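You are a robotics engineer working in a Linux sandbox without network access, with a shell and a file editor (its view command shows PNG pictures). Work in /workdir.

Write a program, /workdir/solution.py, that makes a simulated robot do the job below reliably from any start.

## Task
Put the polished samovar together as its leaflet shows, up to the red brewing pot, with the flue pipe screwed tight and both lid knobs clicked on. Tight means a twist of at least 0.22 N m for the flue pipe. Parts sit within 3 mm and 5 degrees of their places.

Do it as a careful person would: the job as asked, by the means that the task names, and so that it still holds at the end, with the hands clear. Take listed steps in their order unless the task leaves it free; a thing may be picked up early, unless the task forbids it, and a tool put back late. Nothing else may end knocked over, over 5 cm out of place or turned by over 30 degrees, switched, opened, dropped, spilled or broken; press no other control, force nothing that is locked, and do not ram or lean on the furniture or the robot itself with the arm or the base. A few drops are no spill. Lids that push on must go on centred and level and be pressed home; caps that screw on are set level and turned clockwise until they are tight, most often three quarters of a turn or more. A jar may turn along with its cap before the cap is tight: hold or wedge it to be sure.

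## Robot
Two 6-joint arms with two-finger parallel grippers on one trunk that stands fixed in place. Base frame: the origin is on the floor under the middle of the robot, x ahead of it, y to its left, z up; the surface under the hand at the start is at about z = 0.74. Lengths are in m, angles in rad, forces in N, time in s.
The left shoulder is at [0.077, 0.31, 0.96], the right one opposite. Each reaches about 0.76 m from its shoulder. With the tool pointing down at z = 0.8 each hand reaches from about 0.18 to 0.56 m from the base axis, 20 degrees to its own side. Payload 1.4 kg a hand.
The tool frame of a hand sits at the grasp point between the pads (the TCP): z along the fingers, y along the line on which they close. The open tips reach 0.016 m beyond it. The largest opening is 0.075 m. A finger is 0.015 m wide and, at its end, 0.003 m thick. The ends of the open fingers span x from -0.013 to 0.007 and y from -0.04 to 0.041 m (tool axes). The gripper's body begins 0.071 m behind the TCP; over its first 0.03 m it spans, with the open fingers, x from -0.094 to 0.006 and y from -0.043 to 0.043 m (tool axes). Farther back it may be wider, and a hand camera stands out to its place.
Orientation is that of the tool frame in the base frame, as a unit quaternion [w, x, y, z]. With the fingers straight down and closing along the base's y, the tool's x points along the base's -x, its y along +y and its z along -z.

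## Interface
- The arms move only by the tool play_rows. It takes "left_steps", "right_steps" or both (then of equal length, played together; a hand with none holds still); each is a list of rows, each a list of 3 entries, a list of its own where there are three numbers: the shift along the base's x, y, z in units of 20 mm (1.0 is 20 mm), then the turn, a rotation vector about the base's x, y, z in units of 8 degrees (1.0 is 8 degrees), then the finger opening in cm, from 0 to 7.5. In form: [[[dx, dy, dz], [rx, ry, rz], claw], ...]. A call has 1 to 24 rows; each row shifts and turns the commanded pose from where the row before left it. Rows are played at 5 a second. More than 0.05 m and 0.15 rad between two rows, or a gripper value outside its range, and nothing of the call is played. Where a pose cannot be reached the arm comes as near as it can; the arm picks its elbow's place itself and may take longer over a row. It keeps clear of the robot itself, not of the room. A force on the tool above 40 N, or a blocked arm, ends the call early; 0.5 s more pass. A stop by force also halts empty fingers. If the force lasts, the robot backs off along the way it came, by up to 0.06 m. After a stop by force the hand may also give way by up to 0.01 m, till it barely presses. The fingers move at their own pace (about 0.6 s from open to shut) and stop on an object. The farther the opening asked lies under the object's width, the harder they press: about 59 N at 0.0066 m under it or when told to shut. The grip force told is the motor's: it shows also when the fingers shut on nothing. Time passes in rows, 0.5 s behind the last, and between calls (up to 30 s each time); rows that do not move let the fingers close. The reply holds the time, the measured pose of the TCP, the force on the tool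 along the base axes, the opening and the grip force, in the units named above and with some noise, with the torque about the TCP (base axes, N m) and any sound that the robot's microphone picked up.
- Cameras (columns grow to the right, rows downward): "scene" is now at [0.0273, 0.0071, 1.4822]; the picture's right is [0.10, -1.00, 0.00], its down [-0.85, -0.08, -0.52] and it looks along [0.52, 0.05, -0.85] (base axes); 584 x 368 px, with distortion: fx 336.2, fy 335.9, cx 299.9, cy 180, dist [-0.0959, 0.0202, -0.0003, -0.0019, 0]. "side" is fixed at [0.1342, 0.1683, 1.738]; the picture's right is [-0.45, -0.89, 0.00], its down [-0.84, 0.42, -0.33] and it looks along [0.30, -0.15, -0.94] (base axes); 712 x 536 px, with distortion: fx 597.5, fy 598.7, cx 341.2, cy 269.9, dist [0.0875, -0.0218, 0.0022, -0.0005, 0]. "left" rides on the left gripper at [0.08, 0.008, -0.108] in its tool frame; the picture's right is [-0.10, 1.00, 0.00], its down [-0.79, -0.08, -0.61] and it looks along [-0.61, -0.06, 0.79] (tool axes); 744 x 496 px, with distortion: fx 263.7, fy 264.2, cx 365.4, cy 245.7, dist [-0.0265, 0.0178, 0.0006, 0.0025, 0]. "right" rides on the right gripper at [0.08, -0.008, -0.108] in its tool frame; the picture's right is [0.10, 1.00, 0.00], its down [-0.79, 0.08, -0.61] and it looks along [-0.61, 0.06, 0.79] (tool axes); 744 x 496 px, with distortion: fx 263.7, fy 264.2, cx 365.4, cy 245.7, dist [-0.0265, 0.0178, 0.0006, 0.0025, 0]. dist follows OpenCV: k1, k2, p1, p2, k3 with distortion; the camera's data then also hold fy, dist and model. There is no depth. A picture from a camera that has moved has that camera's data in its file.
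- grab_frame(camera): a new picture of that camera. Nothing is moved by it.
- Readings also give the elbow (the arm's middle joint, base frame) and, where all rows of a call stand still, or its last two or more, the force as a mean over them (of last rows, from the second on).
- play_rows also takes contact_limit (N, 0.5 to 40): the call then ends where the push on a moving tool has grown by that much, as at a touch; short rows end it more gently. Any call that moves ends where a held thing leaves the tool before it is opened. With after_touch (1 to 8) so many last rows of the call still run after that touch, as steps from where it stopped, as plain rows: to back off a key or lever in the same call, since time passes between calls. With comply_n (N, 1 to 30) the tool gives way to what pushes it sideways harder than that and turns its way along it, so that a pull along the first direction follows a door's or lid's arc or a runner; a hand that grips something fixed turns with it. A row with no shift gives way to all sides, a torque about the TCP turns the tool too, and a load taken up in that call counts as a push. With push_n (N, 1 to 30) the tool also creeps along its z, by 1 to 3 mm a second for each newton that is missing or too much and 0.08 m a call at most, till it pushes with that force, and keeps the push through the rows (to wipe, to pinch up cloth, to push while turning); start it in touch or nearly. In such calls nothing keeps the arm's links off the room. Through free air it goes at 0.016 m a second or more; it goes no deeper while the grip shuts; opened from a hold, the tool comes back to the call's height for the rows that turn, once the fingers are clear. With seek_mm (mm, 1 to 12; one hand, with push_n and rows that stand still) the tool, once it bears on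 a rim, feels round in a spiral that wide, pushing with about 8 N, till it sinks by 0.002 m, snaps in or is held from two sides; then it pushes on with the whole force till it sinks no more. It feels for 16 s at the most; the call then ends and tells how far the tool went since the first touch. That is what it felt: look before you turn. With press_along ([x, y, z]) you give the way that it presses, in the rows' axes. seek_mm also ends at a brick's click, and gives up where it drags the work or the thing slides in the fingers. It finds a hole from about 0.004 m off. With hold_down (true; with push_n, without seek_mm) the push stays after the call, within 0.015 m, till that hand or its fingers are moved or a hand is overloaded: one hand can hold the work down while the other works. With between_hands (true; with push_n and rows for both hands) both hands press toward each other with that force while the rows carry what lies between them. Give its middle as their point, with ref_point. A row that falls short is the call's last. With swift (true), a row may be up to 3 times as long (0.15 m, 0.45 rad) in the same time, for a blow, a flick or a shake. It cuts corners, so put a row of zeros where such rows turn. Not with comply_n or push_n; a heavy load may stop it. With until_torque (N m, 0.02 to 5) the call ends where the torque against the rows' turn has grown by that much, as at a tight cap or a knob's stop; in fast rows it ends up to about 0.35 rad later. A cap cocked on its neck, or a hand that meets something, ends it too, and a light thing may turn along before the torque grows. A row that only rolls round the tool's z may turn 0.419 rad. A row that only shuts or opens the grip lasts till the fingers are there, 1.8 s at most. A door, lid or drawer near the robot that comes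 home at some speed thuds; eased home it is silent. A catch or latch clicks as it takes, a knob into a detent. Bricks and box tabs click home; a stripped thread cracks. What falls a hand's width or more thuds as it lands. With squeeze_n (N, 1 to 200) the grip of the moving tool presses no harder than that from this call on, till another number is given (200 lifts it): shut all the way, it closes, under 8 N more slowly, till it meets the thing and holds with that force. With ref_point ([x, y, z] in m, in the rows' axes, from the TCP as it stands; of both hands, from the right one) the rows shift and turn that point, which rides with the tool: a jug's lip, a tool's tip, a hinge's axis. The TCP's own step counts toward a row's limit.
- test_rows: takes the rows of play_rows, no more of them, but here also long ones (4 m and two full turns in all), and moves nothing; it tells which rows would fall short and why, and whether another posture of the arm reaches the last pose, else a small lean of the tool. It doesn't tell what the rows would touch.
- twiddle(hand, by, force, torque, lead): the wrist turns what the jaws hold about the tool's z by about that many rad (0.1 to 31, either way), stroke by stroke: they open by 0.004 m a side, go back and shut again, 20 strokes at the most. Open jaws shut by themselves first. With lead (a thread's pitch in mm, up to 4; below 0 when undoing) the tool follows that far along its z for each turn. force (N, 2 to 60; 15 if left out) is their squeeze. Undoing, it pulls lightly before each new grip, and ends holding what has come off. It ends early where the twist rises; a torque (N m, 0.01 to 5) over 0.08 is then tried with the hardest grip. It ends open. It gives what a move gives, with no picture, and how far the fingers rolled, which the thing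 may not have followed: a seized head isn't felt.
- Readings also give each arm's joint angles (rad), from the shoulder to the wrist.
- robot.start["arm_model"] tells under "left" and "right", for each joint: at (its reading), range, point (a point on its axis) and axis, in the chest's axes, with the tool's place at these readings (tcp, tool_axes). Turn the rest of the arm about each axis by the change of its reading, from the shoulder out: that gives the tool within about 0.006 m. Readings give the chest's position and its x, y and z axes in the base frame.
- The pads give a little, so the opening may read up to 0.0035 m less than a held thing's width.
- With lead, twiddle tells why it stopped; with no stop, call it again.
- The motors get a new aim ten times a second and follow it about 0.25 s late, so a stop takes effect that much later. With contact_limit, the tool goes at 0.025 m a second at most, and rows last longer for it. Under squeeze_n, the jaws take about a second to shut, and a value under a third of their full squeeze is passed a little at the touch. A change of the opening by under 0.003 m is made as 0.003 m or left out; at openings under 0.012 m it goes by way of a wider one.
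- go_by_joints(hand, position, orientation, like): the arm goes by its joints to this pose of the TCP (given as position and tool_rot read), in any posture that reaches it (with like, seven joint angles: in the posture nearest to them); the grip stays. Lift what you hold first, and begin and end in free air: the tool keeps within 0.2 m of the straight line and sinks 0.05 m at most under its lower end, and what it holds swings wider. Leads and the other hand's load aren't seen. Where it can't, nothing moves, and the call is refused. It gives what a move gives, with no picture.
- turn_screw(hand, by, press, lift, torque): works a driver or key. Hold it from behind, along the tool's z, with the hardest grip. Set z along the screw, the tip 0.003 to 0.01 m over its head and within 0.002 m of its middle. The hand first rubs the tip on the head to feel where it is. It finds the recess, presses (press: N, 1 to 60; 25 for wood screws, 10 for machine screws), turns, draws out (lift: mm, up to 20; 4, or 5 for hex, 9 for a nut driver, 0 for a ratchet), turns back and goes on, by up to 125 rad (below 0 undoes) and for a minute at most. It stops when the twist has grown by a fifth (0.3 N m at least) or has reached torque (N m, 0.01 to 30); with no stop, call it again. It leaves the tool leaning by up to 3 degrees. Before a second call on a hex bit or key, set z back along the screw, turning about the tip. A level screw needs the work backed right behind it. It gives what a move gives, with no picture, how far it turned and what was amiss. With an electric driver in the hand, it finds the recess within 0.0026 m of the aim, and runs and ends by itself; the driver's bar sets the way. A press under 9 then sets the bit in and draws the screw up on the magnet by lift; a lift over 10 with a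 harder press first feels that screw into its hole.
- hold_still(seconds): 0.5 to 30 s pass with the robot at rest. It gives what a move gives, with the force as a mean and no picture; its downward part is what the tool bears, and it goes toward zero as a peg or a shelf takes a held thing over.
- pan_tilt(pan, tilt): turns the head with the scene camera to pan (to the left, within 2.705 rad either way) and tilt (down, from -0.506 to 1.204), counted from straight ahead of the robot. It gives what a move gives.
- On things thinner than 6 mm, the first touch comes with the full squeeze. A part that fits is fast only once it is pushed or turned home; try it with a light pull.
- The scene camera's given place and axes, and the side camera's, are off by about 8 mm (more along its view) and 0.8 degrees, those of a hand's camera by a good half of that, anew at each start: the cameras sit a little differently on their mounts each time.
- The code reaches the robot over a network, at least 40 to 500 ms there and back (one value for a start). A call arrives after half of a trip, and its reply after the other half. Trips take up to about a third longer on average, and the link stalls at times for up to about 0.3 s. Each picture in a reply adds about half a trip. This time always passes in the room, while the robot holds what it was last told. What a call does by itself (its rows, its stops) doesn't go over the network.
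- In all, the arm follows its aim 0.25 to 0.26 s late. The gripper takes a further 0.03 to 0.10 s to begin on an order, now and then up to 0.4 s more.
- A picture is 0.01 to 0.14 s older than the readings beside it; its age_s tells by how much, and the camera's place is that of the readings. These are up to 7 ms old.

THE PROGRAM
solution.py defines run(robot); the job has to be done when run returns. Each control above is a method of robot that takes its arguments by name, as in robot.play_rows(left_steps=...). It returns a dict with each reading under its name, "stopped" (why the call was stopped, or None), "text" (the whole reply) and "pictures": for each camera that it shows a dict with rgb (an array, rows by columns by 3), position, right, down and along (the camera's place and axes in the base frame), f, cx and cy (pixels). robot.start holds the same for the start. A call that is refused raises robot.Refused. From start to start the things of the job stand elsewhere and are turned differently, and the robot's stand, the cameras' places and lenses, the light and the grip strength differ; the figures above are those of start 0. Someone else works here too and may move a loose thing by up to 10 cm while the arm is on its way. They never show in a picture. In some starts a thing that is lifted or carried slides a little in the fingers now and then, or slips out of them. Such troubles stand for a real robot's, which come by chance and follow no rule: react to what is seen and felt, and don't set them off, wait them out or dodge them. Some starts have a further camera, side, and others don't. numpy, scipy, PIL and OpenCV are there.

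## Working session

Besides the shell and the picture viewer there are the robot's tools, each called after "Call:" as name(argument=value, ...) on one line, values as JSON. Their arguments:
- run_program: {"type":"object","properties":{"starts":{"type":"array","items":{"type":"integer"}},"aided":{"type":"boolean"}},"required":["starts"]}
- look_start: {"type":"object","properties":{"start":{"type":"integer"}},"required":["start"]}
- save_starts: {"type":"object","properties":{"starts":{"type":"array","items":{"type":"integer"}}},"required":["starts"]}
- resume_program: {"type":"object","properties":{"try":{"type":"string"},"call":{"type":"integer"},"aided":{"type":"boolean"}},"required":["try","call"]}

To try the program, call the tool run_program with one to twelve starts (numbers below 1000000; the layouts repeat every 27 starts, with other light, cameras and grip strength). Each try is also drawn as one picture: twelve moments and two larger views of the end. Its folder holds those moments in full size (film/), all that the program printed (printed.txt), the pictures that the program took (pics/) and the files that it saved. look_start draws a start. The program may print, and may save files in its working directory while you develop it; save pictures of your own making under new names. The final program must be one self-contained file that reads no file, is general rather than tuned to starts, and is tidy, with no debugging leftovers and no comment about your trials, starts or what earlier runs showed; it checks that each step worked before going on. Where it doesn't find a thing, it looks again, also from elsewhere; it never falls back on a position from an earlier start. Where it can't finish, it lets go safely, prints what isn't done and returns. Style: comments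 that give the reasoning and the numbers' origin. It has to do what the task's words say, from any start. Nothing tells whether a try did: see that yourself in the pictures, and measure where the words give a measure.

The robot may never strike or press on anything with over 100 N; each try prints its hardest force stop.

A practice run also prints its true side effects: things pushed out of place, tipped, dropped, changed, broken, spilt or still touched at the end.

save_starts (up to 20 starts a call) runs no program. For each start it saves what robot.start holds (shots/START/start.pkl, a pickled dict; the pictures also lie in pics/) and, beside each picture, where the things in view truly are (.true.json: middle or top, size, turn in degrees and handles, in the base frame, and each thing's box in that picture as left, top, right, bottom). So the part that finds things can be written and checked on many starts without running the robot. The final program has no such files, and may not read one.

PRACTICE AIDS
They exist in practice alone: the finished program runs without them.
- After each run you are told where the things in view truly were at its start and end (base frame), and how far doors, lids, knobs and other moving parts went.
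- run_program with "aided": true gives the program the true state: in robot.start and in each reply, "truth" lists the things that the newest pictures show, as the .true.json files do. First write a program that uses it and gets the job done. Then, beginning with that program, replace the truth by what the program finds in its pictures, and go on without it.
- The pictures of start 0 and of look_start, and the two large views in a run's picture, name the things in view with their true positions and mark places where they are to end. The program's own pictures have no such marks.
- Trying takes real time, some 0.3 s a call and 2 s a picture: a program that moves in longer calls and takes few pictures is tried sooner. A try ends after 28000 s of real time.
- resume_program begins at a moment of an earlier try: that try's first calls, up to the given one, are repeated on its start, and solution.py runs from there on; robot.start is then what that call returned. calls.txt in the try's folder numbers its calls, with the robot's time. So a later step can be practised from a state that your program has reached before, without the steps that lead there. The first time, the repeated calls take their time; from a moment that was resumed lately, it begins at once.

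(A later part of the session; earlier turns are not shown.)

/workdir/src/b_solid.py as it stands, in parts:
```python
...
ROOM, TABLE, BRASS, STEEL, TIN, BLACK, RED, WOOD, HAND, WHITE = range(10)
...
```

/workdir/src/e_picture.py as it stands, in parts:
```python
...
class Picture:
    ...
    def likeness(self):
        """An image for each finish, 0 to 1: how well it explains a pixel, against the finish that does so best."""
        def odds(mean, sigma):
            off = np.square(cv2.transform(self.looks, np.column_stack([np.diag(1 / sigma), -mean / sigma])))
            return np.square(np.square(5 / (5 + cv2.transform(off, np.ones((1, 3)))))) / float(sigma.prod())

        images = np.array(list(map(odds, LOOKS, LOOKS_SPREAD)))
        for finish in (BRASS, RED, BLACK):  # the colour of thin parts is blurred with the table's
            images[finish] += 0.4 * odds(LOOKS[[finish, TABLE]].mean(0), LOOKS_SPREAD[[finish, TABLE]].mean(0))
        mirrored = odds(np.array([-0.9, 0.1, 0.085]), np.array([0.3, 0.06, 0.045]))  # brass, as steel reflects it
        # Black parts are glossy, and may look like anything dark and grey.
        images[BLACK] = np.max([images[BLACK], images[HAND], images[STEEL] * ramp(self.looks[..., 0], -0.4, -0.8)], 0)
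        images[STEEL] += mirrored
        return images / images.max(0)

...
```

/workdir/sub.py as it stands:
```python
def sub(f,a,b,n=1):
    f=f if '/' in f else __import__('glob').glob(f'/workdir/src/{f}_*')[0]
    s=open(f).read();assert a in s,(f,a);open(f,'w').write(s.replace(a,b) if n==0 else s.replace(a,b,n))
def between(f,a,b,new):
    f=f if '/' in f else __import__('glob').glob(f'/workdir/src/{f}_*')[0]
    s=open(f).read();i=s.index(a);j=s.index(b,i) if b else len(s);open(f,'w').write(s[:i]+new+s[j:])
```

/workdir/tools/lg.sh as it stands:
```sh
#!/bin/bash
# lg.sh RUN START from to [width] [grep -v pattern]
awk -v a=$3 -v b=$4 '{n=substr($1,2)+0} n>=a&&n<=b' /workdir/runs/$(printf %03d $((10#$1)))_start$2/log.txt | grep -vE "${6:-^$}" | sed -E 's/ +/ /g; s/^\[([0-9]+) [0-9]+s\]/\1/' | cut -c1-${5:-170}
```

```bash
cd /workdir && export OMP_NUM_THREADS=1 && python - <<'EOF'
from sub import *
sub('e','''        mirrored = odds(np.array([-0.9, 0.1, 0.085]), np.array([0.3, 0.06, 0.045]))  # brass, as steel reflects it
''','')
sub('e','''        images[STEEL] += mirrored
        return images / images.max(0)''','''        # Steel looks brownish where it mirrors brass that stands next to it.
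        by_brass, best = cv2.blur(np.float32(self.looks[..., 1] > 0.33), (61, 61)) > 0.04, images.max(0)
        images[STEEL] += by_brass * odds(np.array([-0.9, 0.1, 0.085]), np.array([0.3, 0.06, 0.045]))
        return np.minimum(images / best, 1)''')
EOF
grep -n "force\|STOP\|PRINT" runs/031_start78/log.txt | head -20; sh tools/lg.sh 31 78 340 400 220; grep END runs/031_start78/log.txt; tail -20 runs/031_start78/printed.txt
```

```text
324:[371 687s] STOPPED stopped in row 2 (left hand): the force on the tool passed its limit at 40 N (the readings are from after the stop); the commanded pose is now the measured one
326:[371 687s] TEXT stopped in row 2 (left hand): the force on the tool passed its limit at 40 N (the readings are from after the stop); the commanded pose is now the measured one
327:[372 688s] PRINT Trying again: stopped in row 2 (left hand): the force on the tool passed its limit at 40 N (the readings are from after the stop); the commanded pose is now the measured one
592:[669 1184s] PRINT Trying again: flipped
671:[754 1335s] PRINT Trying again: the brewing pot does not sit right
721:[811 1457s] PRINT Trying again: flipped
782:[863 1547s] VERDICT CHECK handle:3.0mm,0d,t15 foot:0.0mm,20d,t0 ['372:stopped in row 2 (left hand): the force on t', '669:flipped', '754:the brewing pot does not sit right', '811:flipped']
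340 glide l err [-1.3 2.3 -0.1] z 797.7 [-3.7, 3.1, 3.4] 0.05 
341 glide l err [-1.3 2.8 0.2] z 798.0 [0.2, -0.6, 6.4] 0.09 
342 glide l err [-0.3 3.3 -0.3] z 797.7 [-1.7, 3.0, 4.0] 0.09 
343 glide l err [0.1 3.2 0.4] z 798.1 [1.0, 2.1, 5.5] 0.1 
344 glide l err [0.3 3.3 0.1] z 798.2 [2.2, -1.0, 7.2] 0.09 
345 glide l err [0.9 3. 0.2] z 798.3 [1.9, -0.1, 5.4] 0.07 
346 glide l err [ 1.6 3.3 -0.2] z 798.2 [2.7, -0.6, 5.4] 0.07 
347 glide l err [ 2. 2.2 -0. ] z 798.1 [5.6, -3.4, 6.1] 0.1 
348 glide l err [ 2.9 1.7 -0.2] z 797.9 [2.5, -0.1, 5.2] 0.03 
349 glide l err [3.2 1.3 0.1] z 798.0 [4.2, -3.9, 6.1] 0.09 
352 opening 56.0 width 56.4 0.0
354 TEXT left joints allow a turn about the tool's z of: [4.014, 0.0]
356 look lr foot83 lid77 pot65 foot67 | urn q71 d0.1,0.1 [331.1 43.2 787.4] t0.1 true [311. 30.] [787. 899.] t0 y-39.0 | pipe q61 d4.0,0.9 [331.1 43.4 799.2] t0.1 true [330. 53.] [799. 935.] t0 y-60.0
357 glide l err [-1.2 1.2 -0. ] z 926.5 [-0.4, 0.2, -1.3] L 
358 glide l err [ 1.9 -1.6 2.5] z 929.1 [1.6, -0.9, 0.1] L 
359 glide l err [-0.8 0.6 -0.3] z 926.2 [2.3, -0.3, 1.1] L 
360 opening 0.0 width 32.9 53.1
361 glide l err [-1.6 1.1 -1.4] z 797.8 [-0.9, -0.5, 4.3] 0.01 
362 glide l err [-1.5 2. -0.5] z 797.3 [-3.4, 3.5, 4.1] 0.07 
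363 glide l err [-1.6 2.5 -0.1] z 797.2 [-1.4, 1.7, 4.7] 0.09 
364 glide l err [-1.6 3.6 -0.3] z 796.9 [-2.3, 3.9, 5.1] 0.1 
365 glide l err [-1.5 4.3 -0.1] z 796.9 [-2.0, 4.4, 4.3] 0.08 
366 glide l err [-1.4 5. 0.2] z 797.0 [-3.8, 5.3, 4.3] 0.12 
367 glide l err [0.1 5. 0.4] z 797.4 [1.3, 1.1, 3.6] 0.08 
368 glide l err [0.8 5.7 0.2] z 797.7 [4.1, -1.3, 7.0] 0.08 
369 glide l err [1.5 5.5 0.1] z 797.8 [3.3, -1.1, 6.5] 0.26 
370 glide l err [ 1.8 4.4 -1.3] z 796.4 [3.4, -1.0, 14.3] 0.36 
371 STOPPED stopped in row 2 (left hand): the force on the tool passed its limit at 40 N (the readings are from after the stop); the commanded pose is now the measured one
371 TEXT stops so far: 1, the hardest at 40 N
371 TEXT stopped in row 2 (left hand): the force on the tool passed its limit at 40 N (the readings are from after the stop); the commanded pose is now the measured one
372 PRINT Trying again: stopped in row 2 (left hand): the force on the tool passed its limit at 40 N (the readings are from after the stop); the commanded pose is now the measured one
376 opening 56.0 width 55.8 0.2
376 way r 1 [-1.3 -0.1 1.8 1.2 -0. -0. ]
378 glide l err [-0.3 0.9 -0.6] z 985.1 [-4.3, 5.5, -2.8] 
379 look s urn34 pipe36 hold75 foot31 pot73 lid74 key65 crow73 hand62 cap82 hand62 knob82 knob82 | urn q74 d10.5,2.9 [340.8 39.1 787.4] t0.1 true [322. 24.] [787. 899.] t0 y-37.0
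379 way l 1 [-0.9 0.4 1.4 1.3 -0.1 1.2]
381 look l urn24 pipe21 foot30 knob82 | urn q79 d11.3,2.6 [341.3 38.2 787.4] t0.1 true [322. 24.] [787. 899.] t0 y-37.0
382 glide l err [-1.3 0.3 -1. ] z 956.0 [0.1, 0.1, -0.1] L 
383 glide l err [-1.1 0.3 0.1] z 957.2 [-2.4, 2.1, -1.5] L 
384 look l urn79 foot83 | pipe q60 d17.5,2.9 [340.8 39.3 798.3] t0.1 true [339. 48.] [798. 934.] t0 y177.0
385 glide l err [-0.1 0.2 1.3] z 958.0 [1.9, -1.4, -1.0] L 
386 look l urn80 foot83 | pipe q65 d0.2,0.1 [340.7 39.1 798.4] t0.1 true [339. 48.] [798. 934.] t0 y177.0
387 glide l err [-0.3 -0.3 0.4] z 926.1 [0.6, -1.0, 1.3] L 
392 opening 24.0 width 32.9 51.0
393 glide l err [-0.9 -1.7 -0.4] z 798.0 [2.0, -2.7, 6.5] 0.07 
394 glide l err [-1.5 -0.3 0. ] z 798.0 [0.4, -0.6, 4.5] 0.08 
397 opening 56.0 width 56.1 0.1
400 look l foot83 lid76 | urn q78 d0.4,0.2 [340.4 37.8 787.4] t0.1 true [322. 24.] [787. 899.] t0 y-37.0 | pipe q57 d1.3,0.4 [339.8 38.7 798.4] t0.1 true [339. 48.] [798. 934.] t0 y143.0
[863 1547s] END ring [-0.6  0.8  0. ] yaw 0 tilt 0
[863 1547s] END urn [-0.8  1.1  0. ] yaw 0 tilt 0
[863 1547s] END pipe [0. 0. 0.] yaw 0 tilt 0
[863 1547s] END key [-1.8  0.9  0. ] yaw 0 tilt 0
[863 1547s] END handle [-2.   0.9  0. ] yaw 0 tilt 15
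[863 1547s] END handle [-1.9  2.3  0. ] yaw 0 tilt 15
[863 1547s] END lid [-0.6  0.8  0. ] yaw 0 tilt 0
[863 1547s] END knob [-0.6  0.4  0. ] yaw 0 tilt 0
[863 1547s] END knob [-0.   0.4  0. ] yaw 0 tilt 0
[863 1547s] END crown [-0.6  0.8  0. ] yaw 0 tilt 0
[863 1547s] END pot [0. 0. 0.] yaw 1 tilt 0
[863 1547s] END cap [ 1.4 -0.1  0. ] yaw 0 tilt 0
[863 1547s] END foot [0. 0. 0.] yaw 20 tilt 0
CHECK handle:3.0mm,0d,t15 foot:0.0mm,20d,t0 cpu 102 ['372:stopped in row 2 (left hand): the force on t', '669:flipped', '754:the brewing pot does not sit right', '811:flipped']
```

```bash
cd /workdir && cat src/k_work.py
```

```text
# ----------------------------------------------------------------------------
# Picking and placing
# ----------------------------------------------------------------------------

PARKED = np.array([1.3, -0.1, 1.75, 1.2, 0, 0])  # out to the side, clear of the table and of the head's view
OVERLOOK = np.array([-0.5, 0.1, 1.6, 1.2, 0, 0])  # high over the middle of the table


def clearing(tool, thing):
    """How far the tool has to rise for its fingertips to be just above the thing."""
    return (thing.skin() @ way_in(tool)).max() - (apply(tool, TIP_CORNERS) @ way_in(tool)).min() + 6 * MM


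class Hands:
    def __init__(self, robot):
        self.robot, self.world = robot, World()
        self.arms = [Arm(robot, self.world, side) for side in SIDES]
        self.eyes = Eyes(robot, self.world)
        self.busy = []  # the arm at work, and the other if it is watching

    def other(self, arm):
        return next(each for each in self.arms if each is not arm)

    def missing(self):
        return [thing for thing in self.world.things if not thing.found]

    def expect_all(self):
        for thing in self.missing():
            raise Setback(f"{thing} has been moved")

    def go(self, arm, posture):
        if slack(posture) < 0 or not (way := Space(arm).way_to(posture)):
            raise Setback(f"the {arm.side} arm finds no way")
        arm.follow(way, 25 * MM if arm.held else 35 * MM)

    def park(self, arm):
        if np.abs(arm.q - arm.mirrored(PARKED)).max() > 0.15:
            self.go(arm, arm.mirrored(PARKED))

    def travel(self, arm, T):
        self.park(self.other(arm))
        self.busy = [arm]
        self.go(arm, arm.posture(T))

    def watch(self, thing, T, tools):
        """One camera is unsure of distance. So the other hand looks at `thing`, at T, from another side,
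        where it is out of the way of a hand that works at the poses `tools`."""
        arm, other = self.busy[0], self.other(self.busy[0])
        blocking = [item for tool in tools for item in arm.shapes(arm.posture(tool))]
        _, view = viewpoint([other], thing, T, 55 * DEG, [arm.camera.pose()[:3, 3]], blocking)
        if view is not None and (way := Space(other).way_to(other.posture(view))):
            other.follow(way, 35 * MM)
            self.busy = [arm, other]

    def grasp(self, thing, move):
        arm, grip = move.arm, move.grip

        def tool(height):
            T = thing.pose() @ grip.askew @ move.tool
            return shifted(T, height * way_in(T))

        # The fingers take their new opening at once, so they must have room for that where they are.
        space = Space(arm)
        if min(space.gaps(arm.q, each, 6 * MM).min() for each in np.linspace(arm.opening, grip.opening, 6)) < 5 * MM:
            self.park(arm)
        arm.grip, arm.opening, clear = grip, grip.opening, clearing(tool(0), thing)
        self.travel(arm, tool(max(HOVER, clear)))
        self.world.loosen(thing, spread((0.7, 0.7, 0), (0, 0, 1)), pose(at=thing.middle()))
        self.eyes.take_stock(self.eyes.picture(arm), within=0.33)
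        self.expect_all()
        for _ in range(3):
            arm.settle(tool(clear), within=1.2 * MM)
            self.eyes.check([arm], thing)
            if length((tool(clear) - arm.pose())[:2, 3]) < 2 * MM:
                break
        arm.settle(tool(0), within=1 * MM)
        arm.set_opening(max(grip.width - 10 * MM, 0), step=8 * MM)
        if abs(arm.width + 1 * MM - grip.width) > 3 * MM:
            thing.call_in_doubt()
            raise Setback(f"the fingers have not got hold of {thing}")
        self.take_hold(arm, thing)
        thing.local = thing.local @ grip.askew

    def pick(self, thing, move):
        """Takes `thing`, unless it is in the hand already, and lifts it clear."""
        arm, under = move.arm, thing.parent
        if arm.held is thing:
            return
        self.grasp(thing, move)
        low = arm.pose()
        self.rise(arm, HOVER)
        _, quality = self.eyes.look([arm], thing)
        # If it looks wrong again and again, that is rather a matter of the light.
        if quality is not None and quality < FITS - 0.06 * thing.put_back:
            thing.put_back += 1
            thing.call_in_doubt()
            arm.glide(low, pace=4 * MM)
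            self.leave(arm, under)
            raise Setback(f"{thing} has shifted in the fingers")

    def take_hold(self, arm, thing):
        self.world.attach(thing, arm)
        self.world.loosen(thing, spread((0.4, 1.5, 0.4), (2.5, 1, 2.5)), arm.pose() @ pose(at=PAD))
        arm.held, arm.load, arm.opening = thing, thing.kind.kg, 0

    def let_go(self, arm, parent):
        thing = arm.held
        self.world.attach(thing, parent)
        self.world.loosen(thing, spread(1, 2))
        arm.held, arm.load = None, 0.0
        arm.follow([arm.q], 5 * MM)  # without the load the arm would spring up
        arm.opening = arm.width
        arm.set_opening(arm.grip.opening, step=15 * MM)

    def rise(self, arm, by):
        """Lifts the hand, as far as it has room."""
        for share in (1, 0.85, 0.7, 0.4):
            T = shifted(arm.pose(), share * by * way_in(arm.pose()))
            if slack(arm.posture(T)) > 0.02:
                return arm.glide(T)

    def leave(self, arm, under=None, fast=False):
        """Lets go of the held thing, draws back, and sees that it has stayed, unless it is `fast`."""
        thing = arm.held
        self.let_go(arm, under)
        if under:
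            self.world.loosen(under.root(), spread((0.5, 0.5, 0), (0, 0, 0.5)))
        else:
            self.rests(thing)
        self.rise(arm, max(HOVER, clearing(arm.pose(), thing) + 6 * MM))
        (self.eyes.look if fast else self.eyes.check)(self.busy, thing, under)

    def rests(self, thing):
        """Takes it as known that `thing` rests on the table."""
        level = pose(at=thing.middle())
        self.world.loosen(thing, spread((0, 0, 2), (2, 2, 0)), level)
        self.world.insist(None, thing, thing.kind.at_rest(thing.pose()), spread((999, 999, 0.3), (0.2, 0.2, 999)), level)

    def lower(self, arm, goal, under=None, entry=0.0, proud=0.0):
        """Brings the held thing down to the pose `goal()`, on the part `under` or on the table. It meets
        that part `entry` m above this pose, and comes to rest `proud` m above it."""
        thing = arm.held

        def tool(height, aside=0, steps=0):
            return shifted(turned(goal(), steps), height * EZ + aside) @ inverse(thing.local)

        def miss():
            return (thing.pose() - goal())[:3, 3]

        self.expect_all()
        self.travel(arm, tool(entry + 20 * MM))
        swept = [tool(0, 0, steps) for steps in range(0, TURNS, 2 if arm.grip is PIPE_END else TURNS)]
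        self.watch(thing, shifted(goal(), entry * EZ),
                   [arm.pose()] + [T for T in swept + [tool(55 * MM)] if slack(arm.posture(T)) > 0])
        self.eyes.look(self.busy, thing, under)
        self.expect_all()
        for attempt in range(7):
            aside = min(attempt, 1) * 1.3 * MM * rot_z(2.4 * attempt) @ EX
            for _ in range(4):
                arm.settle(tool(entry + 5 * MM, aside), within=0.6 * MM if under else 3 * MM)
                self.eyes.look(self.busy, thing, under)
                if length((miss() - aside)[:2]) < 0.8 * MM or not under:
                    break
            # The arm is soft, so a step that is blocked presses with a few newtons only.
            height, last = miss()[2], FAR
            while height > proud + 0.8 * MM and last - height > 1.5 * MM:
                arm.glide(tool(max(height - 7 * MM, proud - 1.5 * MM), aside), pace=3 * MM)
                height, last = miss()[2], height
            arm.bear_down(3)
            if miss()[2] > proud + 2 * MM:
                self.world.loosen(thing, spread(1, 1.5))
                pictures, _ = self.eyes.look(self.busy, thing, under)
                if attempt == 1 and under and under.kind in (URN, LID):  # they may have been turned unnoticed
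                    Poll(under, spins(85, 6, first=-42)).count(pictures, to_beat=2.5)
            if miss()[2] < proud + (2.5 if under else 8) * MM:
                return
        thing.call_in_doubt()
        raise Setback(f"{thing} does not go in")

    def click_on(self, arm):
        """Presses a knob ever harder till it is heard to snap. Push fits take up to 25 N."""
        for push in range(8, 33, 4):
            if "snap" not in self.world.heard:
                arm.bear_down(push)
        arm.bear_down(2)
        return "snap" in self.world.heard

    def screw_tight(self, arm, goal, under):
        """Turns the pipe clockwise, stroke by stroke, till its twist is well over the 0.22 N m asked for."""
        pipe, twists = arm.held, [0.07]  # the wrist's own friction, in N m, which the median will tell better

        def rolled(T, angle):
            axis = pose(at=goal()[:3, 3])
            return axis @ pose(rot_z(angle)) @ inverse(axis) @ T

        # Pushing down starts the thread. Once the twist rises, a harder push keeps the foot from
        # turning on the table; if it turns even so, the twist that it keeps up has to do.
        stiff = strained = 0
        for _ in range(30):
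            T = arm.pose()
            while slack(arm.posture(T := rolled(T, -0.07 if stiff else -0.3))) > REACH_SLACK:
                T[2, 3] = arm.pose()[2, 3]
                arm.glide(T, push=15 + 2 * strained if stiff else 7)
                twist = arm.reply[arm.side + "_moment"][2]
                twists += [twist] * (twist < 0.2)
                twist -= np.median(twists)
                stiff = 4 if twist > 0.12 else max(stiff - 1, 0)
                strained += twist > 0.27
                if twist > 0.38 or strained > 5:
                    return arm.bear_down(2)
            self.let_go(arm, under)
            back = [arm.pose()]
            while slack(arm.posture(T := rolled(back[-1], 0.15))) > REACH_SLACK:
                back.append(T)
            arm.follow([arm.posture(T) for T in back], 10 * MM)
            self.world.loosen(under, spread((1, 1, 0), (0, 0, 1)))
            self.eyes.look(self.busy, pipe, under.group()[0])
            turn = bearing(back[-1][:, 0]) - bearing(arm.grip.tools[0][:, 0])
            arm.settle(pose(rot_z(turn), np.r_[goal()[:2, 3], pipe.pose()[2, 3]]) @ arm.grip.tools[0], within=1 * MM)
            arm.set_opening(0)
            self.take_hold(arm, pipe)
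        raise Setback("the flue pipe does not get tight")
```

```bash
cd /workdir && sh tools/lg.sh 31 78 400 470 200 | head -70; sed -n 370,374p runs/031_start78/calls.txt | cut -c1-400; cat src/g_motion.py; cat exp/e3.py
```

```text
400 look l foot83 lid76 | urn q78 d0.4,0.2 [340.4 37.8 787.4] t0.1 true [322. 24.] [787. 899.] t0 y-37.0 | pipe q57 d1.3,0.4 [339.8 38.7 798.4] t0.1 true [339. 48.] [798. 934.] t0 y143.0
401 glide l err [ 0.9 -0.7 0. ] z 925.9 [2.7, -2.3, -0.5] L 
402 glide l err [ 0.9 1.1 -0.6] z 925.2 [1.1, -0.2, -1.1] L 
403 glide l err [ 0.6 0.1 -0.2] z 925.6 [-0.2, 1.9, -1.1] L 
404 opening 0.0 width 32.5 52.9
405 glide l err [-9.8 2.7 -2.8] z 795.6 [-4.3, 3.0, 4.4] 0.06 
406 glide l err [-12.8 4.1 -0.4] z 795.2 [-6.5, 3.8, 4.0] 0.1 
407 glide l err [-13.2 8.1 0.1] z 795.3 [-5.7, 6.4, 3.8] 0.16 
408 glide l err [-4.2 13. -0.1] z 795.0 [-3.1, 5.9, 4.6] 0.3 
409 glide l err [-2.2 14.1 -1.1] z 793.9 [0.3, 4.8, 12.8] 0.44 
410 glide l err [-1.5 15.5 -0.5] z 793.3 [-2.0, 7.1, 15.0] 0.44 
411 glide l err [-0.8 16.3 -0.2] z 793.0 [-1.8, 6.8, 17.3] 0.55 
412 bear 2 z 795.6 [-1.0, 0.8, 2.3]
413 look l | TURN foot lead 105.8 yaw 27 t0 true [350. 57.] [740. 812.] t0 y101.0
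416 opening 56.0 width 56.4 0.1
417 glide l err [ 0.8 0.4 -1.8] z 962.9 [-4.2, 4.6, -2.3] 
418 look l urn76 lid77 | foot q80 d2.3,0.0 [350.7 48. 739.8] t0.1 true [350. 57.] [740. 812.] t0 y101.0 | pipe q70 d11.7,2.7 [350.5 47.6 797.7] t0.2 true [350. 57.] [798. 934.] t0 y95.0
418 SITS pipe [-0.2 -0.3 -0.2 -0.2 0.1 -6.4]
418 === STATE 4handle cpu 46
419 look s urn66 pipe66 hold76 foot80 pot73 lid77 key66 crow73 hand63 cap82 hand63 knob82 knob83
419 MOVE handle right cost 3.7 tilt 62 w 17 from [ 514.1 -174. ] to [415. -3. 876.7]
419 way l 1 [ 1.3 -0.1 1.8 1.2 0. 0. ]
420 way r 1 [0.3 0.7 1.6 0.4 0.2 0.3]
422 look r hold73 lid82 key60 hand64 hand67
423 glide r err [ 0.3 -1.6 -2.6] z 785.1 [4.1, 0.3, 0.5] L 
424 glide r err [-0.7 -1.3 -3.2] z 784.6 [5.7, 1.7, -2.2] L 
425 glide r err [-0.7 -1.2 -0.2] z 787.6 [2.5, 0.8, -1.9] L 
426 look r hold70 lid78 | handle q56 d0.3,0.2 [ 514. -174.4 756.9] t89.7 true [ 511. -165.] [747. 767.] t14 y-93.0
427 glide r err [-1.4 -1.2 -0.3] z 767.2 [0.5, 0.0, 0.8] L 
428 glide r err [ 0.2 -0.2 0.4] z 767.9 [-2.0, -1.7, 0.3] L 
431 opening 7.0 width 15.5 51.9
432 glide r err [ 0.7 0.1 -1.1] z 795.8 [2.8, 1.3, -2.0] 
433 look r hold71 lid83 | handle q71 d0.5,0.9 [ 514.2 -173.6 795.7] t88.9 true [ 512. -164.] [785. 806.] t14 y-93.0
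433 way r 2 [ 0.6 0.6 1.4 0.8 -0.4 -0.2]
434 VIEW handle left d 0.31 el 36 apart [99] cpu 0.5
434 way l 1 [-0.2 0.4 1.3 1.2 -0. -0. ]
437 look rl pipe67 hold72 pipe69 foot77 | urn q66 d7.1,3.0 [358.1 48.3 787.1] t0.2 true [332. 36.] [787. 899.] t0 y-39.0 | handle q68 d0.0,0.1 [423.7 -4.4 906.5] t90.4 true [415. 6.] [894. 919.] t28 y
438 glide r err [0.6 0.7 1.4] z 894.5 [0.9, 0.0, 1.3] L 
439 glide r err [0.5 0.3 0.5] z 893.5 [0.3, -0.3, 0.1] L 
440 glide r err [0.4 0.3 0.4] z 893.4 [0.5, -0.1, 1.8] L 
442 look rl pipe69 lid83 pipe68 foot76 | urn q64 d1.0,0.6 [358.1 48.4 787. ] t0.2 true [332. 36.] [787. 899.] t0 y-39.0 | handle q67 d0.0,0.0 [421.8 -1.4 894. ] t90.2 true [413. 9.] [882. 906.] t29 y-
443 glide r err [-0.6 0. 0.7] z 887.7 [-0.9, 0.1, 1.3] 
444 glide r err [-0.1 -0.9 -0.6] z 880.0 [0.3, -0.5, 1.1] 
445 glide r err [ 0.3 -0.5 1.9] z 877.4 [0.3, -0.6, 3.3] 
446 bear 3 z 877.2 [-1.3, 0.3, 3.2]
448 opening 26.0 width 26.4 0.0
449 glide r err [ 0.4 -0.8 -3.5] z 924.1 [0.0, -0.3, -2.3] 
451 look rl pipe63 hold76 pipe68 foot77 | urn q66 d0.8,0.2 [357.5 48.3 786.9] t0.2 true [332. 36.] [787. 899.] t0 y-39.0 | handle q71 d1.0,1.0 [420.5 -2. 876.9] t90.1 true [412. 8.] [866. 887.] t15 y-
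451 SITS handle [-0.2 -0. 0.4 0.4 -1.1 0.4]
451 SITS handle [-0.2 -0. 0.4 0.4 -1.1 0.4]
451 === STATE 5handle cpu 48
452 look s urn68 pipe64 hold76 foot80 pot73 lid77 key66 hand69 crow73 cap83 hand63 knob82 knob82
452 MOVE handle right cost 3.7 tilt 62 w 17 from [ 517.1 -234.7] to [294. 99. 876.6]
452 way l 1 [ 1.3 -0.1 1.8 1.2 0. 0. ]
453 way r 1 [0.2 0.6 1.8 0.3 0.1 0.2]
455 look r hold69 key60 lid71 hand63
456 glide r err [-1.9 0.1 0.2] z 787.9 [-0.4, 0.4, 0.8] L 
457 glide r err [-1.3 -0.2 -1.8] z 785.9 [-1.7, -0.1, 0.2] L 
458 glide r err [2.9 0.6 2.8] z 790.6 [3.1, 1.3, -1.7] L 
459 glide r err [1. 0.2 0.4] z 788.1 [-3.3, -0.9, 1.6] L 
460 look r hold68 key60 | handle q56 d0.1,0.1 [ 517.4 -235. 756.7] t89.8 true [ 509. -225.] [747. 767.] t14 y-93.0
461 glide r err [ 1.5 -0.1 -0.3] z 767.0 [0.5, 0.0, 1.5] L 
462 glide r err [-0.1 -0. -2.6] z 764.7 [3.6, -0.4, -1.3] L 
465 opening 7.0 width 15.5 52.7
466 glide r err [ 0.3 -0.2 -1. ] z 795.7 [0.1, 0.2, -2.7] 
467 look r hold70 key58 | handle q66 d0.3,0.7 [ 517.4 -234.9 795.5] t89.2 true [ 508. -225.] [785. 806.] t14 y-93.0
467 way r 2 [1.2 0.5 1.4 0.7 0.4 0.1]
470 VIEW handle left d 0.31 el 50 apart [95] cpu 0.2
470 way l 1 [-0.3 0.3 1.3 1.3 -0.1 0.6]
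370 685.6 s play_rows
371 687.4 s play_rows
372 688.5 s go_by_joints
373 689.5 s play_rows
374 690.6 s play_rows
# ----------------------------------------------------------------------------
# Moving an arm
# ----------------------------------------------------------------------------

class Setback(Exception):
    """A step has not worked; it may be tried again."""


class Arm(Linkage):
    # The joints are springs (N m / rad), and friction holds them this far (rad) behind their command.
    STIFFNESS = np.array([80, 80, 80, 10, 10, 10])
    FRICTION = np.array([0.007, 0.015, 0.008, 0.005, 0.005, 0.005])

    def __init__(self, robot, world, side):
        super().__init__(world, side, robot.start)
        world.arms.append(self)
        self.robot, self.reply = robot, robot.start
        self.command, self.sent = self.q, forward(side, self.q)
        self.lag = np.array([self.FRICTION, -self.FRICTION])  # as learnt, for each way of turning
        self.opening = 75 * MM
        self.held = self.grip = None
        self.balked = []  # the tool's poses at setbacks

    def mirrored(self, posture):
        """A posture of the left arm, as this arm takes it."""
        return posture * [SIDES[self.side], 1, 1, 1, SIDES[self.side], SIDES[self.side]]

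    def take_in(self, reply):
        self.reply = reply
        self.world.heard += str(reply.get("heard") or "")
        for arm in self.world.arms:
            arm.read(reply)

    def send(self, postures, **options):
        """Commands these postures, one a row."""
        for first in range(0, len(postures), 24):
            rows = []
            for self.command in postures[first:first + 24]:
                # The robot rounds each row, so they are rounded here and the rest is carried on.
                T = forward(self.side, self.command)
                shift = (T - self.sent)[:3, 3].round(4)
                turn = vector_of(T[:3, :3] @ self.sent[:3, :3].T).round(3)
                self.sent = pose(rot_of(turn) @ self.sent[:3, :3], self.sent[:3, 3] + shift)
                rows.append([(shift / 0.02).tolist(), (turn / (8 * DEG)).tolist(),
                             float(np.clip(100 * self.opening, 0, 7.5))])
            self.take_in(self.robot.play_rows(**{self.side + "_steps": rows}, **options))
            if self.reply["stopped"] or "short by" in self.reply["text"]:
                why = self.reply["stopped"] or f"the {self.side} hand falls short"
                self.resume()
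                raise Setback(why)
            if self.has_dropped():
                raise Setback(f"{self.held} has slipped out")

    def has_dropped(self):
        """The fingers may have caught it again by its tip, but that hold would not last."""
        return self.held and self.width < 0.75 * self.grip.width - 2 * MM

    def resume(self):
        """Rows are relative, so after a stop the command is made a known pose again."""
        self.command = self.q + self.yield_to(self.q)
        self.sent = forward(self.side, self.command)
        x, y, z, w = Rotation.from_matrix(self.sent[:3, :3]).as_quat().tolist()
        try:
            self.take_in(self.robot.go_by_joints(
                hand=self.side, position=self.sent[:3, 3].tolist(), orientation=[w, x, y, z],
                like=self.reply[self.side + "_joint angles"]))
        except self.robot.Refused:
            pass  # the stop has left the command near the tool, and the lag that is learnt takes up the rest

    def yield_to(self, q, push=0.0):
        """How far the joints give way under the load, and when it is pressed down with `push` N."""
        frames = self.frames_at(q)
        up, wrench = frames[-1][2, :3], np.zeros(6)
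        if self.held:
            for force, spot in ((9.81 * self.load, self.held.shape.centre), (-push, np.zeros(3))):
                wrench += force * np.r_[up, np.cross(apply(self.held.local, spot), up)]
        return jacobian(frames).T @ wrench / self.STIFFNESS

    def follow(self, postures, pace, push=0.0, learn=False, **options):
        """Goes through the postures at `pace` m a row, leading each joint by its friction."""
        way = np.vstack([self.q, postures])
        turning = np.clip(np.diff(way, axis=0) / 1.5e-3, -1, 1)
        aims = [q + self.yield_to(q, push) + self.lag[0] * (1 + t) / 2 + self.lag[1] * (1 - t) / 2
                for q, t in zip(way[1:], turning)]
        aims = np.clip(aims, JOINT_LOW - [0, 0, 0.1, 0, 0, 0], JOINT_HIGH)
        self.send(paced(self.side, np.vstack([self.command, aims]), pace), **options)
        if learn:
            self.lag += 0.5 * np.clip(way[-1] - self.q, -0.015, 0.015) * [turning[-1] == 1, turning[-1] == -1]
            self.lag = np.clip(self.lag, -0.04, 0.04)

    def line(self, A, B):
        """Postures along the straight way of the tool from A to B."""
        shift, turn = (B - A)[:3, 3], vector_of(B[:3, :3] @ A[:3, :3].T)
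        shares = np.linspace(0, 1, int(max(length(shift) / 0.015, length(turn) / 0.1)) + 2)[1:]
        return [self.posture(pose(rot_of(s * turn) @ A[:3, :3], A[:3, 3] + s * shift)) for s in shares]

    def glide(self, T, pace=8 * MM, **options):
        """Moves the tool straight to T."""
        postures = self.line(self.pose(), T)
        if slack(postures[-1]) < -0.03:
            raise Setback("the hand cannot reach there")
        self.follow(postures, pace, **options)

    def settle(self, T, within):
        """Moves the tool straight to T in free air, and again till it is there, asking a little less each time."""
        spot = self.held.local[:, 3] if self.held else [0, 0, 0, 1]
        for tolerance in within + np.array([0, 0, 0.2, 0.5, 0.8, 1.1, 1.5, 2, 2, 2, 2]) * MM:
            self.glide(T, learn=True)
            if length((T - self.pose()) @ spot * [1, 1, 0.35, 0]) < tolerance:
                return
        raise Setback(f"the {self.side} hand does not get to its place")

    def set_opening(self, opening, step=75 * MM):
        """Moves the fingers, by `step` at a time."""
        for self.opening in np.linspace(self.opening, opening, int(abs(opening - self.opening) / step) + 2)[1:]:
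            self.send([self.command])

    def bear_down(self, push):
        """Rests the held thing where it is, and presses on it with `push` N."""
        self.follow([self.q], 5 * MM, push=9.81 * self.load + push)


def refined(postures, step):
    return np.vstack([postures[:1]] + [np.linspace(a, b, int(np.abs(b - a).max() / step) + 2)[1:]
                                       for a, b in zip(postures, postures[1:])])


def paced(side, postures, pace):
    """One posture a row, along straight lines in joint space."""
    fine = refined(postures, 0.04)
    tools = [forward(side, q) for q in fine]
    steps = np.array([change_between(A, B) for A, B in zip(tools, tools[1:])])
    rows = np.r_[0, np.maximum(length(steps[:, :3]) / pace, length(steps[:, 3:]) / 0.105).cumsum()]
    # Start and stop gently; the fastest row is then 1.3 times the mean, still under 0.15 rad.
    share = np.linspace(0, 1, int(rows[-1]) + 2)[1:]
    marks = rows[-1] * (share - 0.3 * np.sin(2 * np.pi * share) / (2 * np.pi))
    return np.column_stack([np.interp(marks, rows, joint) for joint in fine.T])


RESUME=None
LAST=99
def log_move(s,t,m): log('MOVE',nm(t),m.arm.side,'cost %.1f'%m.cost,'tilt %.0f'%(angle_between(m.tool[:3,2],-EZ)/DEG),'w %.0f'%(m.grip.width*1e3),'from',t.middle()[:2]*1e3,'to',m.goal[:3,3]*1e3);D.setdefault('moves',[]).append(f'{nm(t)}:{m.arm.side[0]}{m.cost:.0f}')
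hook(Hands,'pick',before=log_move);hook(Hands,'grasp',before=lambda s,t,m:t.kind is HOLDER and log_move(s,t,m))
hook(Search,'room_heading',lambda r,s,a:log('HEADING %.1f leaflet %.1f'%(r/DEG,a/DEG)));hook(Survey,'find_all',lambda r,h,*a:log('TRUNK',change_between(pose(),h.world.trunk.pose())/U))
hook(Arm,'bear_down',lambda r,a,p:log('  bear',p,'z %.1f'%(a.held.pose()[2,3]*1e3),a.reply[a.side+'_force']))
hook(Job,'nearest_fit',lambda T,h,t,seat:log('SITS',nm(t),change_between(T,t.pose())/U))
_vp=viewpoint
def viewpoint(arms,thing,T,slant,unlike=(),*a,**k):
    t0=time.process_time();arm,tool=_vp(arms,thing,T,slant,unlike,*a,**k);m=apply(T,thing.shape.centre)
    if arm: v=(tool@arm.mount)[:3,3]-m;log('VIEW',nm(thing),arm.side,'d %.2f el %.0f'%(length(v),90-angle_between(v,EZ)/DEG),'apart',[round(angle_between(v,p-m)/DEG) for p in unlike],'cpu %.1f'%(time.process_time()-t0))
    else: log('VIEW',nm(thing),'NONE cpu %.1f'%(time.process_time()-t0))
    return arm,tool
def print(*a): log('PRINT',*a);D.setdefault('said',[]).append(f"{D['call']}:"+' '.join(a).replace('Trying again: ','')[:44])
def verdict(robot):
    robot.grab_frame(camera='scene');T={}
    for u in D['truth']: T.setdefault(KIND.get(u['name']),[]).append(u)
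    if 'urn' not in T: return ''
    u=T['urn'][0];R=rot_z(u['yaw']*DEG);o=np.array(T['foot'][0]['centre']);o[2]=0;out='';worst=0
    for k,at,fold in[('ring',(0,0,782),0),('urn',(0,-28.7,843),1),('pipe',(0,0,866),0),('key',(0,-86,841),2),('handle',(81,0,877),0),('handle',(-81,0,877),0),('lid',(0,0,906),2),('knob',(44,0,916),0),('knob',(-44,0,916),0),('crown',(0,0,933),0),('pot',(0,0,970),1),('cap',(0,0,1006),0),('foot',(0,0,776),6)]:
        e,v=min(((R.T@(v['centre']-o)*1e3-at,v) for v in T[k]),key=lambda x:length(x[0]));a=wrap(v['yaw']-u['yaw'],360/fold) if fold else 0
        log('END',k,e,'yaw %.0f tilt'%a,v['tilt']);worst=max(worst,length(e))
        if length(e)>2.5 or abs(a)>3.5 or v['tilt']>3 and k!='handle': out+=f' {k}:{length(e):.1f}mm,{a:.0f}d,t{v["tilt"]}'
    return 'OK %.1f'%worst if not out else 'CHECK'+out[:150]
_persist=Job.persist
def persist(h,seat=None):
    i=SEATS.index(seat)+1 if seat else 0
    if i>LAST or i<D.get('first',0): return
    save_state(h,f'{i}{SHORT[id(seat.kind.shape)] if seat else "foot"}');_persist(h,seat)
Job.persist=persist
hook(Job,'place_foot',before=lambda h:h.site is None and save_state(h,'0surveyed'))
_run=run
def run(robot):
    robot=Spy(robot)
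    try:
        if RESUME:
            import re;h=load_state(RESUME);Job.__init__=lambda s,r:s.__dict__.update(h.__dict__);D['first']=int(re.search(r'state_(\d+)',RESUME)[1])
            for a in h.arms: a.reply=robot.start
        _run(robot);v=verdict(robot);log('VERDICT',v,D.get('said'));_print(v,'cpu %.0f'%time.process_time(),D.get('said',[])[:6])
    except Exception:
        import traceback;log(traceback.format_exc());_print(traceback.format_exc()[-500:])
```

```bash
cd /workdir && for d in runs/02[6-9]_* runs/03*; do echo -n "$(basename $d) "; grep -h "END foot\|END handle\|END urn" $d/log.txt 2>/dev/null | sed -E 's/^\[[0-9]+ [0-9]+s\] END //; s/ +/ /g; s/ tilt.*//; s/handle/h/' | tr '\n' '|'; echo; done | cut -c1-150; grep -n "glide" exp/dev.py
```

```text
026_start0 urn [-1.2 -0.3 0. ] yaw 0|h [-1.8 -1.4 0. ] yaw 0|h [-1.8 -0.7 0. ] yaw 0|foot [0. 0. 0.] yaw -2|
026_start1 urn [-0.9 0.4 0. ] yaw 0|h [-1.1 -0.7 0. ] yaw 0|h [-1. -0. 0.] yaw 0|foot [0. 0. 0.] yaw 0|
026_start10 urn [-0.3 -0.3 0. ] yaw 0|h [-0.3 0. 0. ] yaw 0|h [-0.3 0.7 0. ] yaw 0|foot [0. 0. 0.] yaw 0|
026_start13 urn [ 0. -1. 0.] yaw 0|h [0.3 0.7 0. ] yaw 0|h [ 1.1 -0.7 0. ] yaw 0|foot [0. 0. 0.] yaw 0|
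026_start19 urn [-0.8 -0.3 0. ] yaw 0|h [-1. -0.7 0. ] yaw 0|h [-1.1 0.1 0. ] yaw 0|foot [0. 0. 0.] yaw 1|
026_start21 urn [-1.7 -0.2 0. ] yaw 0|h [-1. 0.7 0. ] yaw 0|h [-2.5 0.1 0. ] yaw 0|foot [0. 0. 0.] yaw 0|
026_start23 urn [-0.8 -0.3 0. ] yaw 0|h [-1.7 0.1 0. ] yaw 0|h [-2.5 0.1 0. ] yaw 0|foot [0. 0. 0.] yaw 3|
026_start25 urn [-0.8 -0.3 0. ] yaw 0|h [-1.6 1.5 0. ] yaw 0|h [-1.1 0.1 0. ] yaw 0|foot [0. 0. 0.] yaw 0|
026_start26 urn [-1.5 0.5 0. ] yaw 0|h [-1.6 1.5 0. ] yaw 0|h [-1.7 2.2 0. ] yaw 0|foot [0. 0. 0.] yaw 2|
026_start34 urn [1.3 0.3 0. ] yaw 0|h [0.5 0.7 0. ] yaw 0|h [ 0.9 -0.8 0. ] yaw 0|foot [0. 0. 0.] yaw 0|
026_start35 
026_start9 urn [ 0.1 -1. 0. ] yaw 0|h [-0.3 -0. 0. ] yaw 0|h [-0.4 -0.7 0. ] yaw 0|foot [0. 0. 0.] yaw -2|
027_start23 urn [-1.2 -0.3 0. ] yaw 0|h [-1.1 0.7 0. ] yaw 0|h [-0.3 0.7 0. ] yaw 0|foot [0. 0. 0.] yaw 1|
027_start35 urn [0.4 0.3 0. ] yaw 0|h [-0.6 2.2 0. ] yaw 0|h [-0.6 0.7 0. ] yaw 0|foot [0. 0. 0.] yaw -1|
027_start40 urn [-0.3 -0.3 0. ] yaw 0|h [-0.3 0. 0. ] yaw 0|h [-0.3 0.7 0. ] yaw 0|foot [0. 0. 0.] yaw -1|
027_start41 urn [ 0.7 -0.1 0. ] yaw 0|h [ 189.6 7.6 -120. ] yaw 0|h [ 351.6 7.6 -120. ] yaw 0|foot [0. 0. 0.] yaw 0|
027_start42 urn [0.7 1.1 0. ] yaw 0|h [1. 1.4 0. ] yaw 0|h [1.1 0.7 0. ] yaw 0|foot [0. 0. 0.] yaw 0|
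027_start43 urn [-0.8 0.3 0. ] yaw 0|h [-0.3 1.4 0. ] yaw 0|h [-1.2 -0.1 0. ] yaw 0|foot [0. 0. 0.] yaw 3|
027_start44 urn [-0.3 -0.3 0. ] yaw 0|h [-1.1 -2.1 0. ] yaw 0|h [-0.4 -2.1 0. ] yaw 0|foot [0. 0. 0.] yaw 0|
027_start45 urn [-194.8 -123.2 -47. ] yaw 0|h [-353.1 370.7 -120. ] yaw 0|h [-191.1 370.7 -120. ] yaw 0|foot [0. 0. 0.] yaw -25|
027_start46 urn [-0.9 -1. 0. ] yaw 0|h [-1.8 -1.4 0. ] yaw 0|h [-1. -0. 0.] yaw 0|foot [0. 0. 0.] yaw 0|
027_start47 urn [1.4 0.4 0. ] yaw 0|h [1. 1.4 0. ] yaw 0|h [ 1.1 -2.1 0. ] yaw 0|foot [0. 0. 0.] yaw 0|
027_start48 urn [-2.5 0.4 0. ] yaw 0|h [-2.8 0.8 0. ] yaw 0|h [-2.3 -0.3 0. ] yaw 0|foot [0. 0. 0.] yaw 14|
027_start49 urn [-1.1 0.4 0. ] yaw 0|h [-1.4 1.6 0. ] yaw 0|h [-1.3 0.1 0. ] yaw 0|foot [0. 0. 0.] yaw 0|
028_start41 urn [-0.5 -1. 0. ] yaw 0|h [-0.4 0. 0. ] yaw 0|h [-0.3 0.7 0. ] yaw 0|foot [0. 0. 0.] yaw 0|
028_start44 urn [-1.2 1.1 0. ] yaw 0|h [-1.8 1.4 0. ] yaw 0|h [-1.1 1.4 0. ] yaw 0|foot [0. 0. 0.] yaw 0|
028_start45 urn [ 0.7 -1.1 0. ] yaw 0|h [ 0.5 -0.7 0. ] yaw 0|h [ 0.2 -0. 0. ] yaw 0|foot [0. 0. 0.] yaw 0|
028_start50 urn [0.4 0.3 0. ] yaw 0|h [-0.7 0.8 0. ] yaw 0|h [-0.7 -0.7 0. ] yaw 0|foot [0. 0. 0.] yaw 2|
028_start51 urn [-0.1 -1. 0. ] yaw 0|h [-0.4 -1.4 0. ] yaw 0|h [ 0.9 -0.8 0. ] yaw 0|foot [0. 0. 0.] yaw 1|
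028_start52 urn [-1.1 -1.3 0. ] yaw 0|h [-2.1 0.5 0. ] yaw 0|h [-0.5 -2.2 0. ] yaw 0|foot [0. 0. 0.] yaw 1|
028_start53 urn [ 0.7 -1.1 0. ] yaw 0|h [ 0.5 -0.7 0. ] yaw 0|h [ 0.2 -0. 0. ] yaw 0|foot [0. 0. 0.] yaw 0|
028_start54 urn [ 1.6 -1. 0. ] yaw 0|h [ 2. -2. 0.] yaw 0|h [1.7 0.1 0. ] yaw 0|foot [0. 0. 0.] yaw 6|
028_start55 urn [ 0.1 -0.4 0. ] yaw 0|h [-0.2 0. 0. ] yaw 0|h [-0.5 0.7 0. ] yaw 0|foot [0. 0. 0.] yaw 0|
028_start56 urn [ 0.6 -0.4 0. ] yaw 0|h [-0.3 0. 0. ] yaw 0|h [ 0.3 -0. 0. ] yaw 0|foot [0. 0. 0.] yaw 0|
028_start57 urn [0.3 0.1 0. ] yaw 0|h [-0.8 1.6 0. ] yaw 0|h [-0.4 0. 0. ] yaw 0|foot [0. 0. 0.] yaw 0|
028_start58 urn [ 1. -0.5 0. ] yaw 0|h [ 1.3 -0.1 0. ] yaw 0|h [ 0.7 -0.8 0. ] yaw 0|foot [0. 0. 0.] yaw 0|
029_start56 urn [ 0.6 -0.4 0. ] yaw 0|h [-0.3 0. 0. ] yaw 0|h [ 0.3 -0. 0. ] yaw 0|foot [0. 0. 0.] yaw 0|
030_start45 urn [-194.8 -123.2 -47. ] yaw 0|h [-353.1 370.7 -120. ] yaw 0|h [-191.1 370.7 -120. ] yaw 0|foot [0. 0. 0.] yaw -25|
030_start59 urn [-0.6 0.4 0. ] yaw 0|h [-0.9 -0.6 0. ] yaw 0|h [ 0.2 -0. 0. ] yaw 0|foot [0. 0. 0.] yaw -1|
030_start60 urn [-0.6 -0.4 0. ] yaw 0|h [-0.9 -0.8 0. ] yaw 0|h [-0.3 -2.1 0. ] yaw 0|foot [0. 0. 0.] yaw -1|
030_start61 urn [-0.4 -0.4 0. ] yaw 0|h [-0.7 0.8 0. ] yaw 0|h [ 0.1 -0. 0. ] yaw 0|foot [0. 0. 0.] yaw 0|
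030_start62 
030_start63 urn [ 0.1 -0.4 0. ] yaw 0|h [-0.1 1.4 0. ] yaw 0|h [-0.6 -0.7 0. ] yaw 0|foot [0. 0. 0.] yaw -1|
030_start64 urn [ 0.2 -0.3 0. ] yaw 0|h [-1.1 0.7 0. ] yaw 0|h [-1. 0. 0.] yaw 0|foot [0. 0. 0.] yaw 1|
030_start65 urn [-1. -1. 0.] yaw 0|h [-1.8 0.1 0. ] yaw 0|h [-1.8 -0.6 0. ] yaw 0|foot [0. 0. 0.] yaw 0|
030_start66 urn [-0.3 -0.3 0. ] yaw 0|h [-0.3 0. 0. ] yaw 0|h [-0.3 0.7 0. ] yaw 0|foot [0. 0. 0.] yaw 0|
030_start67 urn [-0.8 -0.3 0. ] yaw 0|h [-1. -0.7 0. ] yaw 0|h [-0.5 -0.7 0. ] yaw 0|foot [0. 0. 0.] yaw -1|
030_start68 urn [-0.5 -0.5 0. ] yaw 0|h [-0.6 -2. 0. ] yaw 0|h [-0.4 0. 0. ] yaw 0|foot [0. 0. 0.] yaw -1|
030_start69 urn [0.2 1.1 0. ] yaw 0|h [-0.4 0. 0. ] yaw 0|h [ 0.4 -0. 0. ] yaw 0|foot [0. 0. 0.] yaw 4|
031_start45 urn [ 0.1 -0.4 0. ] yaw 0|h [-0.8 0.8 0. ] yaw 0|h [-1.2 0.1 0. ] yaw 0|foot [0. 0. 0.] yaw 0|
031_start62 urn [-0.4 -0.4 0. ] yaw 0|h [-0.7 0.8 0. ] yaw 0|h [0.2 1.4 0. ] yaw 0|foot [0. 0. 0.] yaw -3|
031_start70 urn [-0.9 -0.4 0. ] yaw 0|h [-0.7 -0.6 0. ] yaw 0|h [-1.5 0.1 0. ] yaw 0|foot [0. 0. 0.] yaw 1|
031_start71 urn [ 0.6 -0.4 0. ] yaw 0|h [ 0.4 -0.7 0. ] yaw 0|h [-0.5 -0.7 0. ] yaw 0|foot [0. 0. 0.] yaw 0|
031_start73 urn [0.6 0.4 0. ] yaw 0|h [-0.3 1.4 0. ] yaw 0|h [0.1 1.4 0. ] yaw 0|foot [0. 0. 0.] yaw 0|
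031_start74 urn [ 1.2 -0.3 0. ] yaw 0|h [0.3 0.7 0. ] yaw 0|h [ 1.1 -2.1 0. ] yaw 0|foot [0. 0. 0.] yaw -1|
031_start75 urn [-191. -9.3 -47. ] yaw 0|h [ 139. 118. -120.] yaw 0|h [ 301. 118. -120.] yaw 0|foot [0. 0. 0.] yaw 11|
031_start76 urn [-0.4 -0.4 0. ] yaw 0|h [-0.7 0.8 0. ] yaw 0|h [-0.6 0.7 0. ] yaw 0|foot [0. 0. 0.] yaw -1|
031_start77 urn [1.3 0.1 0. ] yaw 0|h [ 0.7 -0.8 0. ] yaw 0|h [ 1.4 -0.2 0. ] yaw 0|foot [0. 0. 0.] yaw -1|
031_start78 urn [-0.8 1.1 0. ] yaw 0|h [-2. 0.9 0. ] yaw 0|h [-1.9 2.3 0. ] yaw 0|foot [0. 0. 0.] yaw 20|
031_start79 urn [-0.1 0.4 0. ] yaw 0|h [0.5 0.7 0. ] yaw 0|h [1. 0.7 0. ] yaw 0|foot [0. 0. 0.] yaw 0|
031_start80 urn [-0. -1.8 0. ] yaw 0|h [ 0.3 -3.6 0. ] yaw 0|h [ 0.1 -1.4 0. ] yaw 0|foot [0. 0. 0.] yaw -1|
64:def after_glide(r,a,T,*x,**k):
66:    log('  glide',a.side[0],'err',((a.pose()-T)@spot)[:3]*1e3,'z %.1f'%((a.pose()@spot)[2]*1e3),a.reply[a.side+'_force'],a.reply[a.side+'_moment'][2] if 'push' in k else 'L' if 'learn' in k else '','dw %.1f'%((a.width-a.grip.width)*1e3) if a.held and abs(a.width-a.grip.width+.001)>.002 else '')
67:hook(Arm,'glide',after_glide)
```

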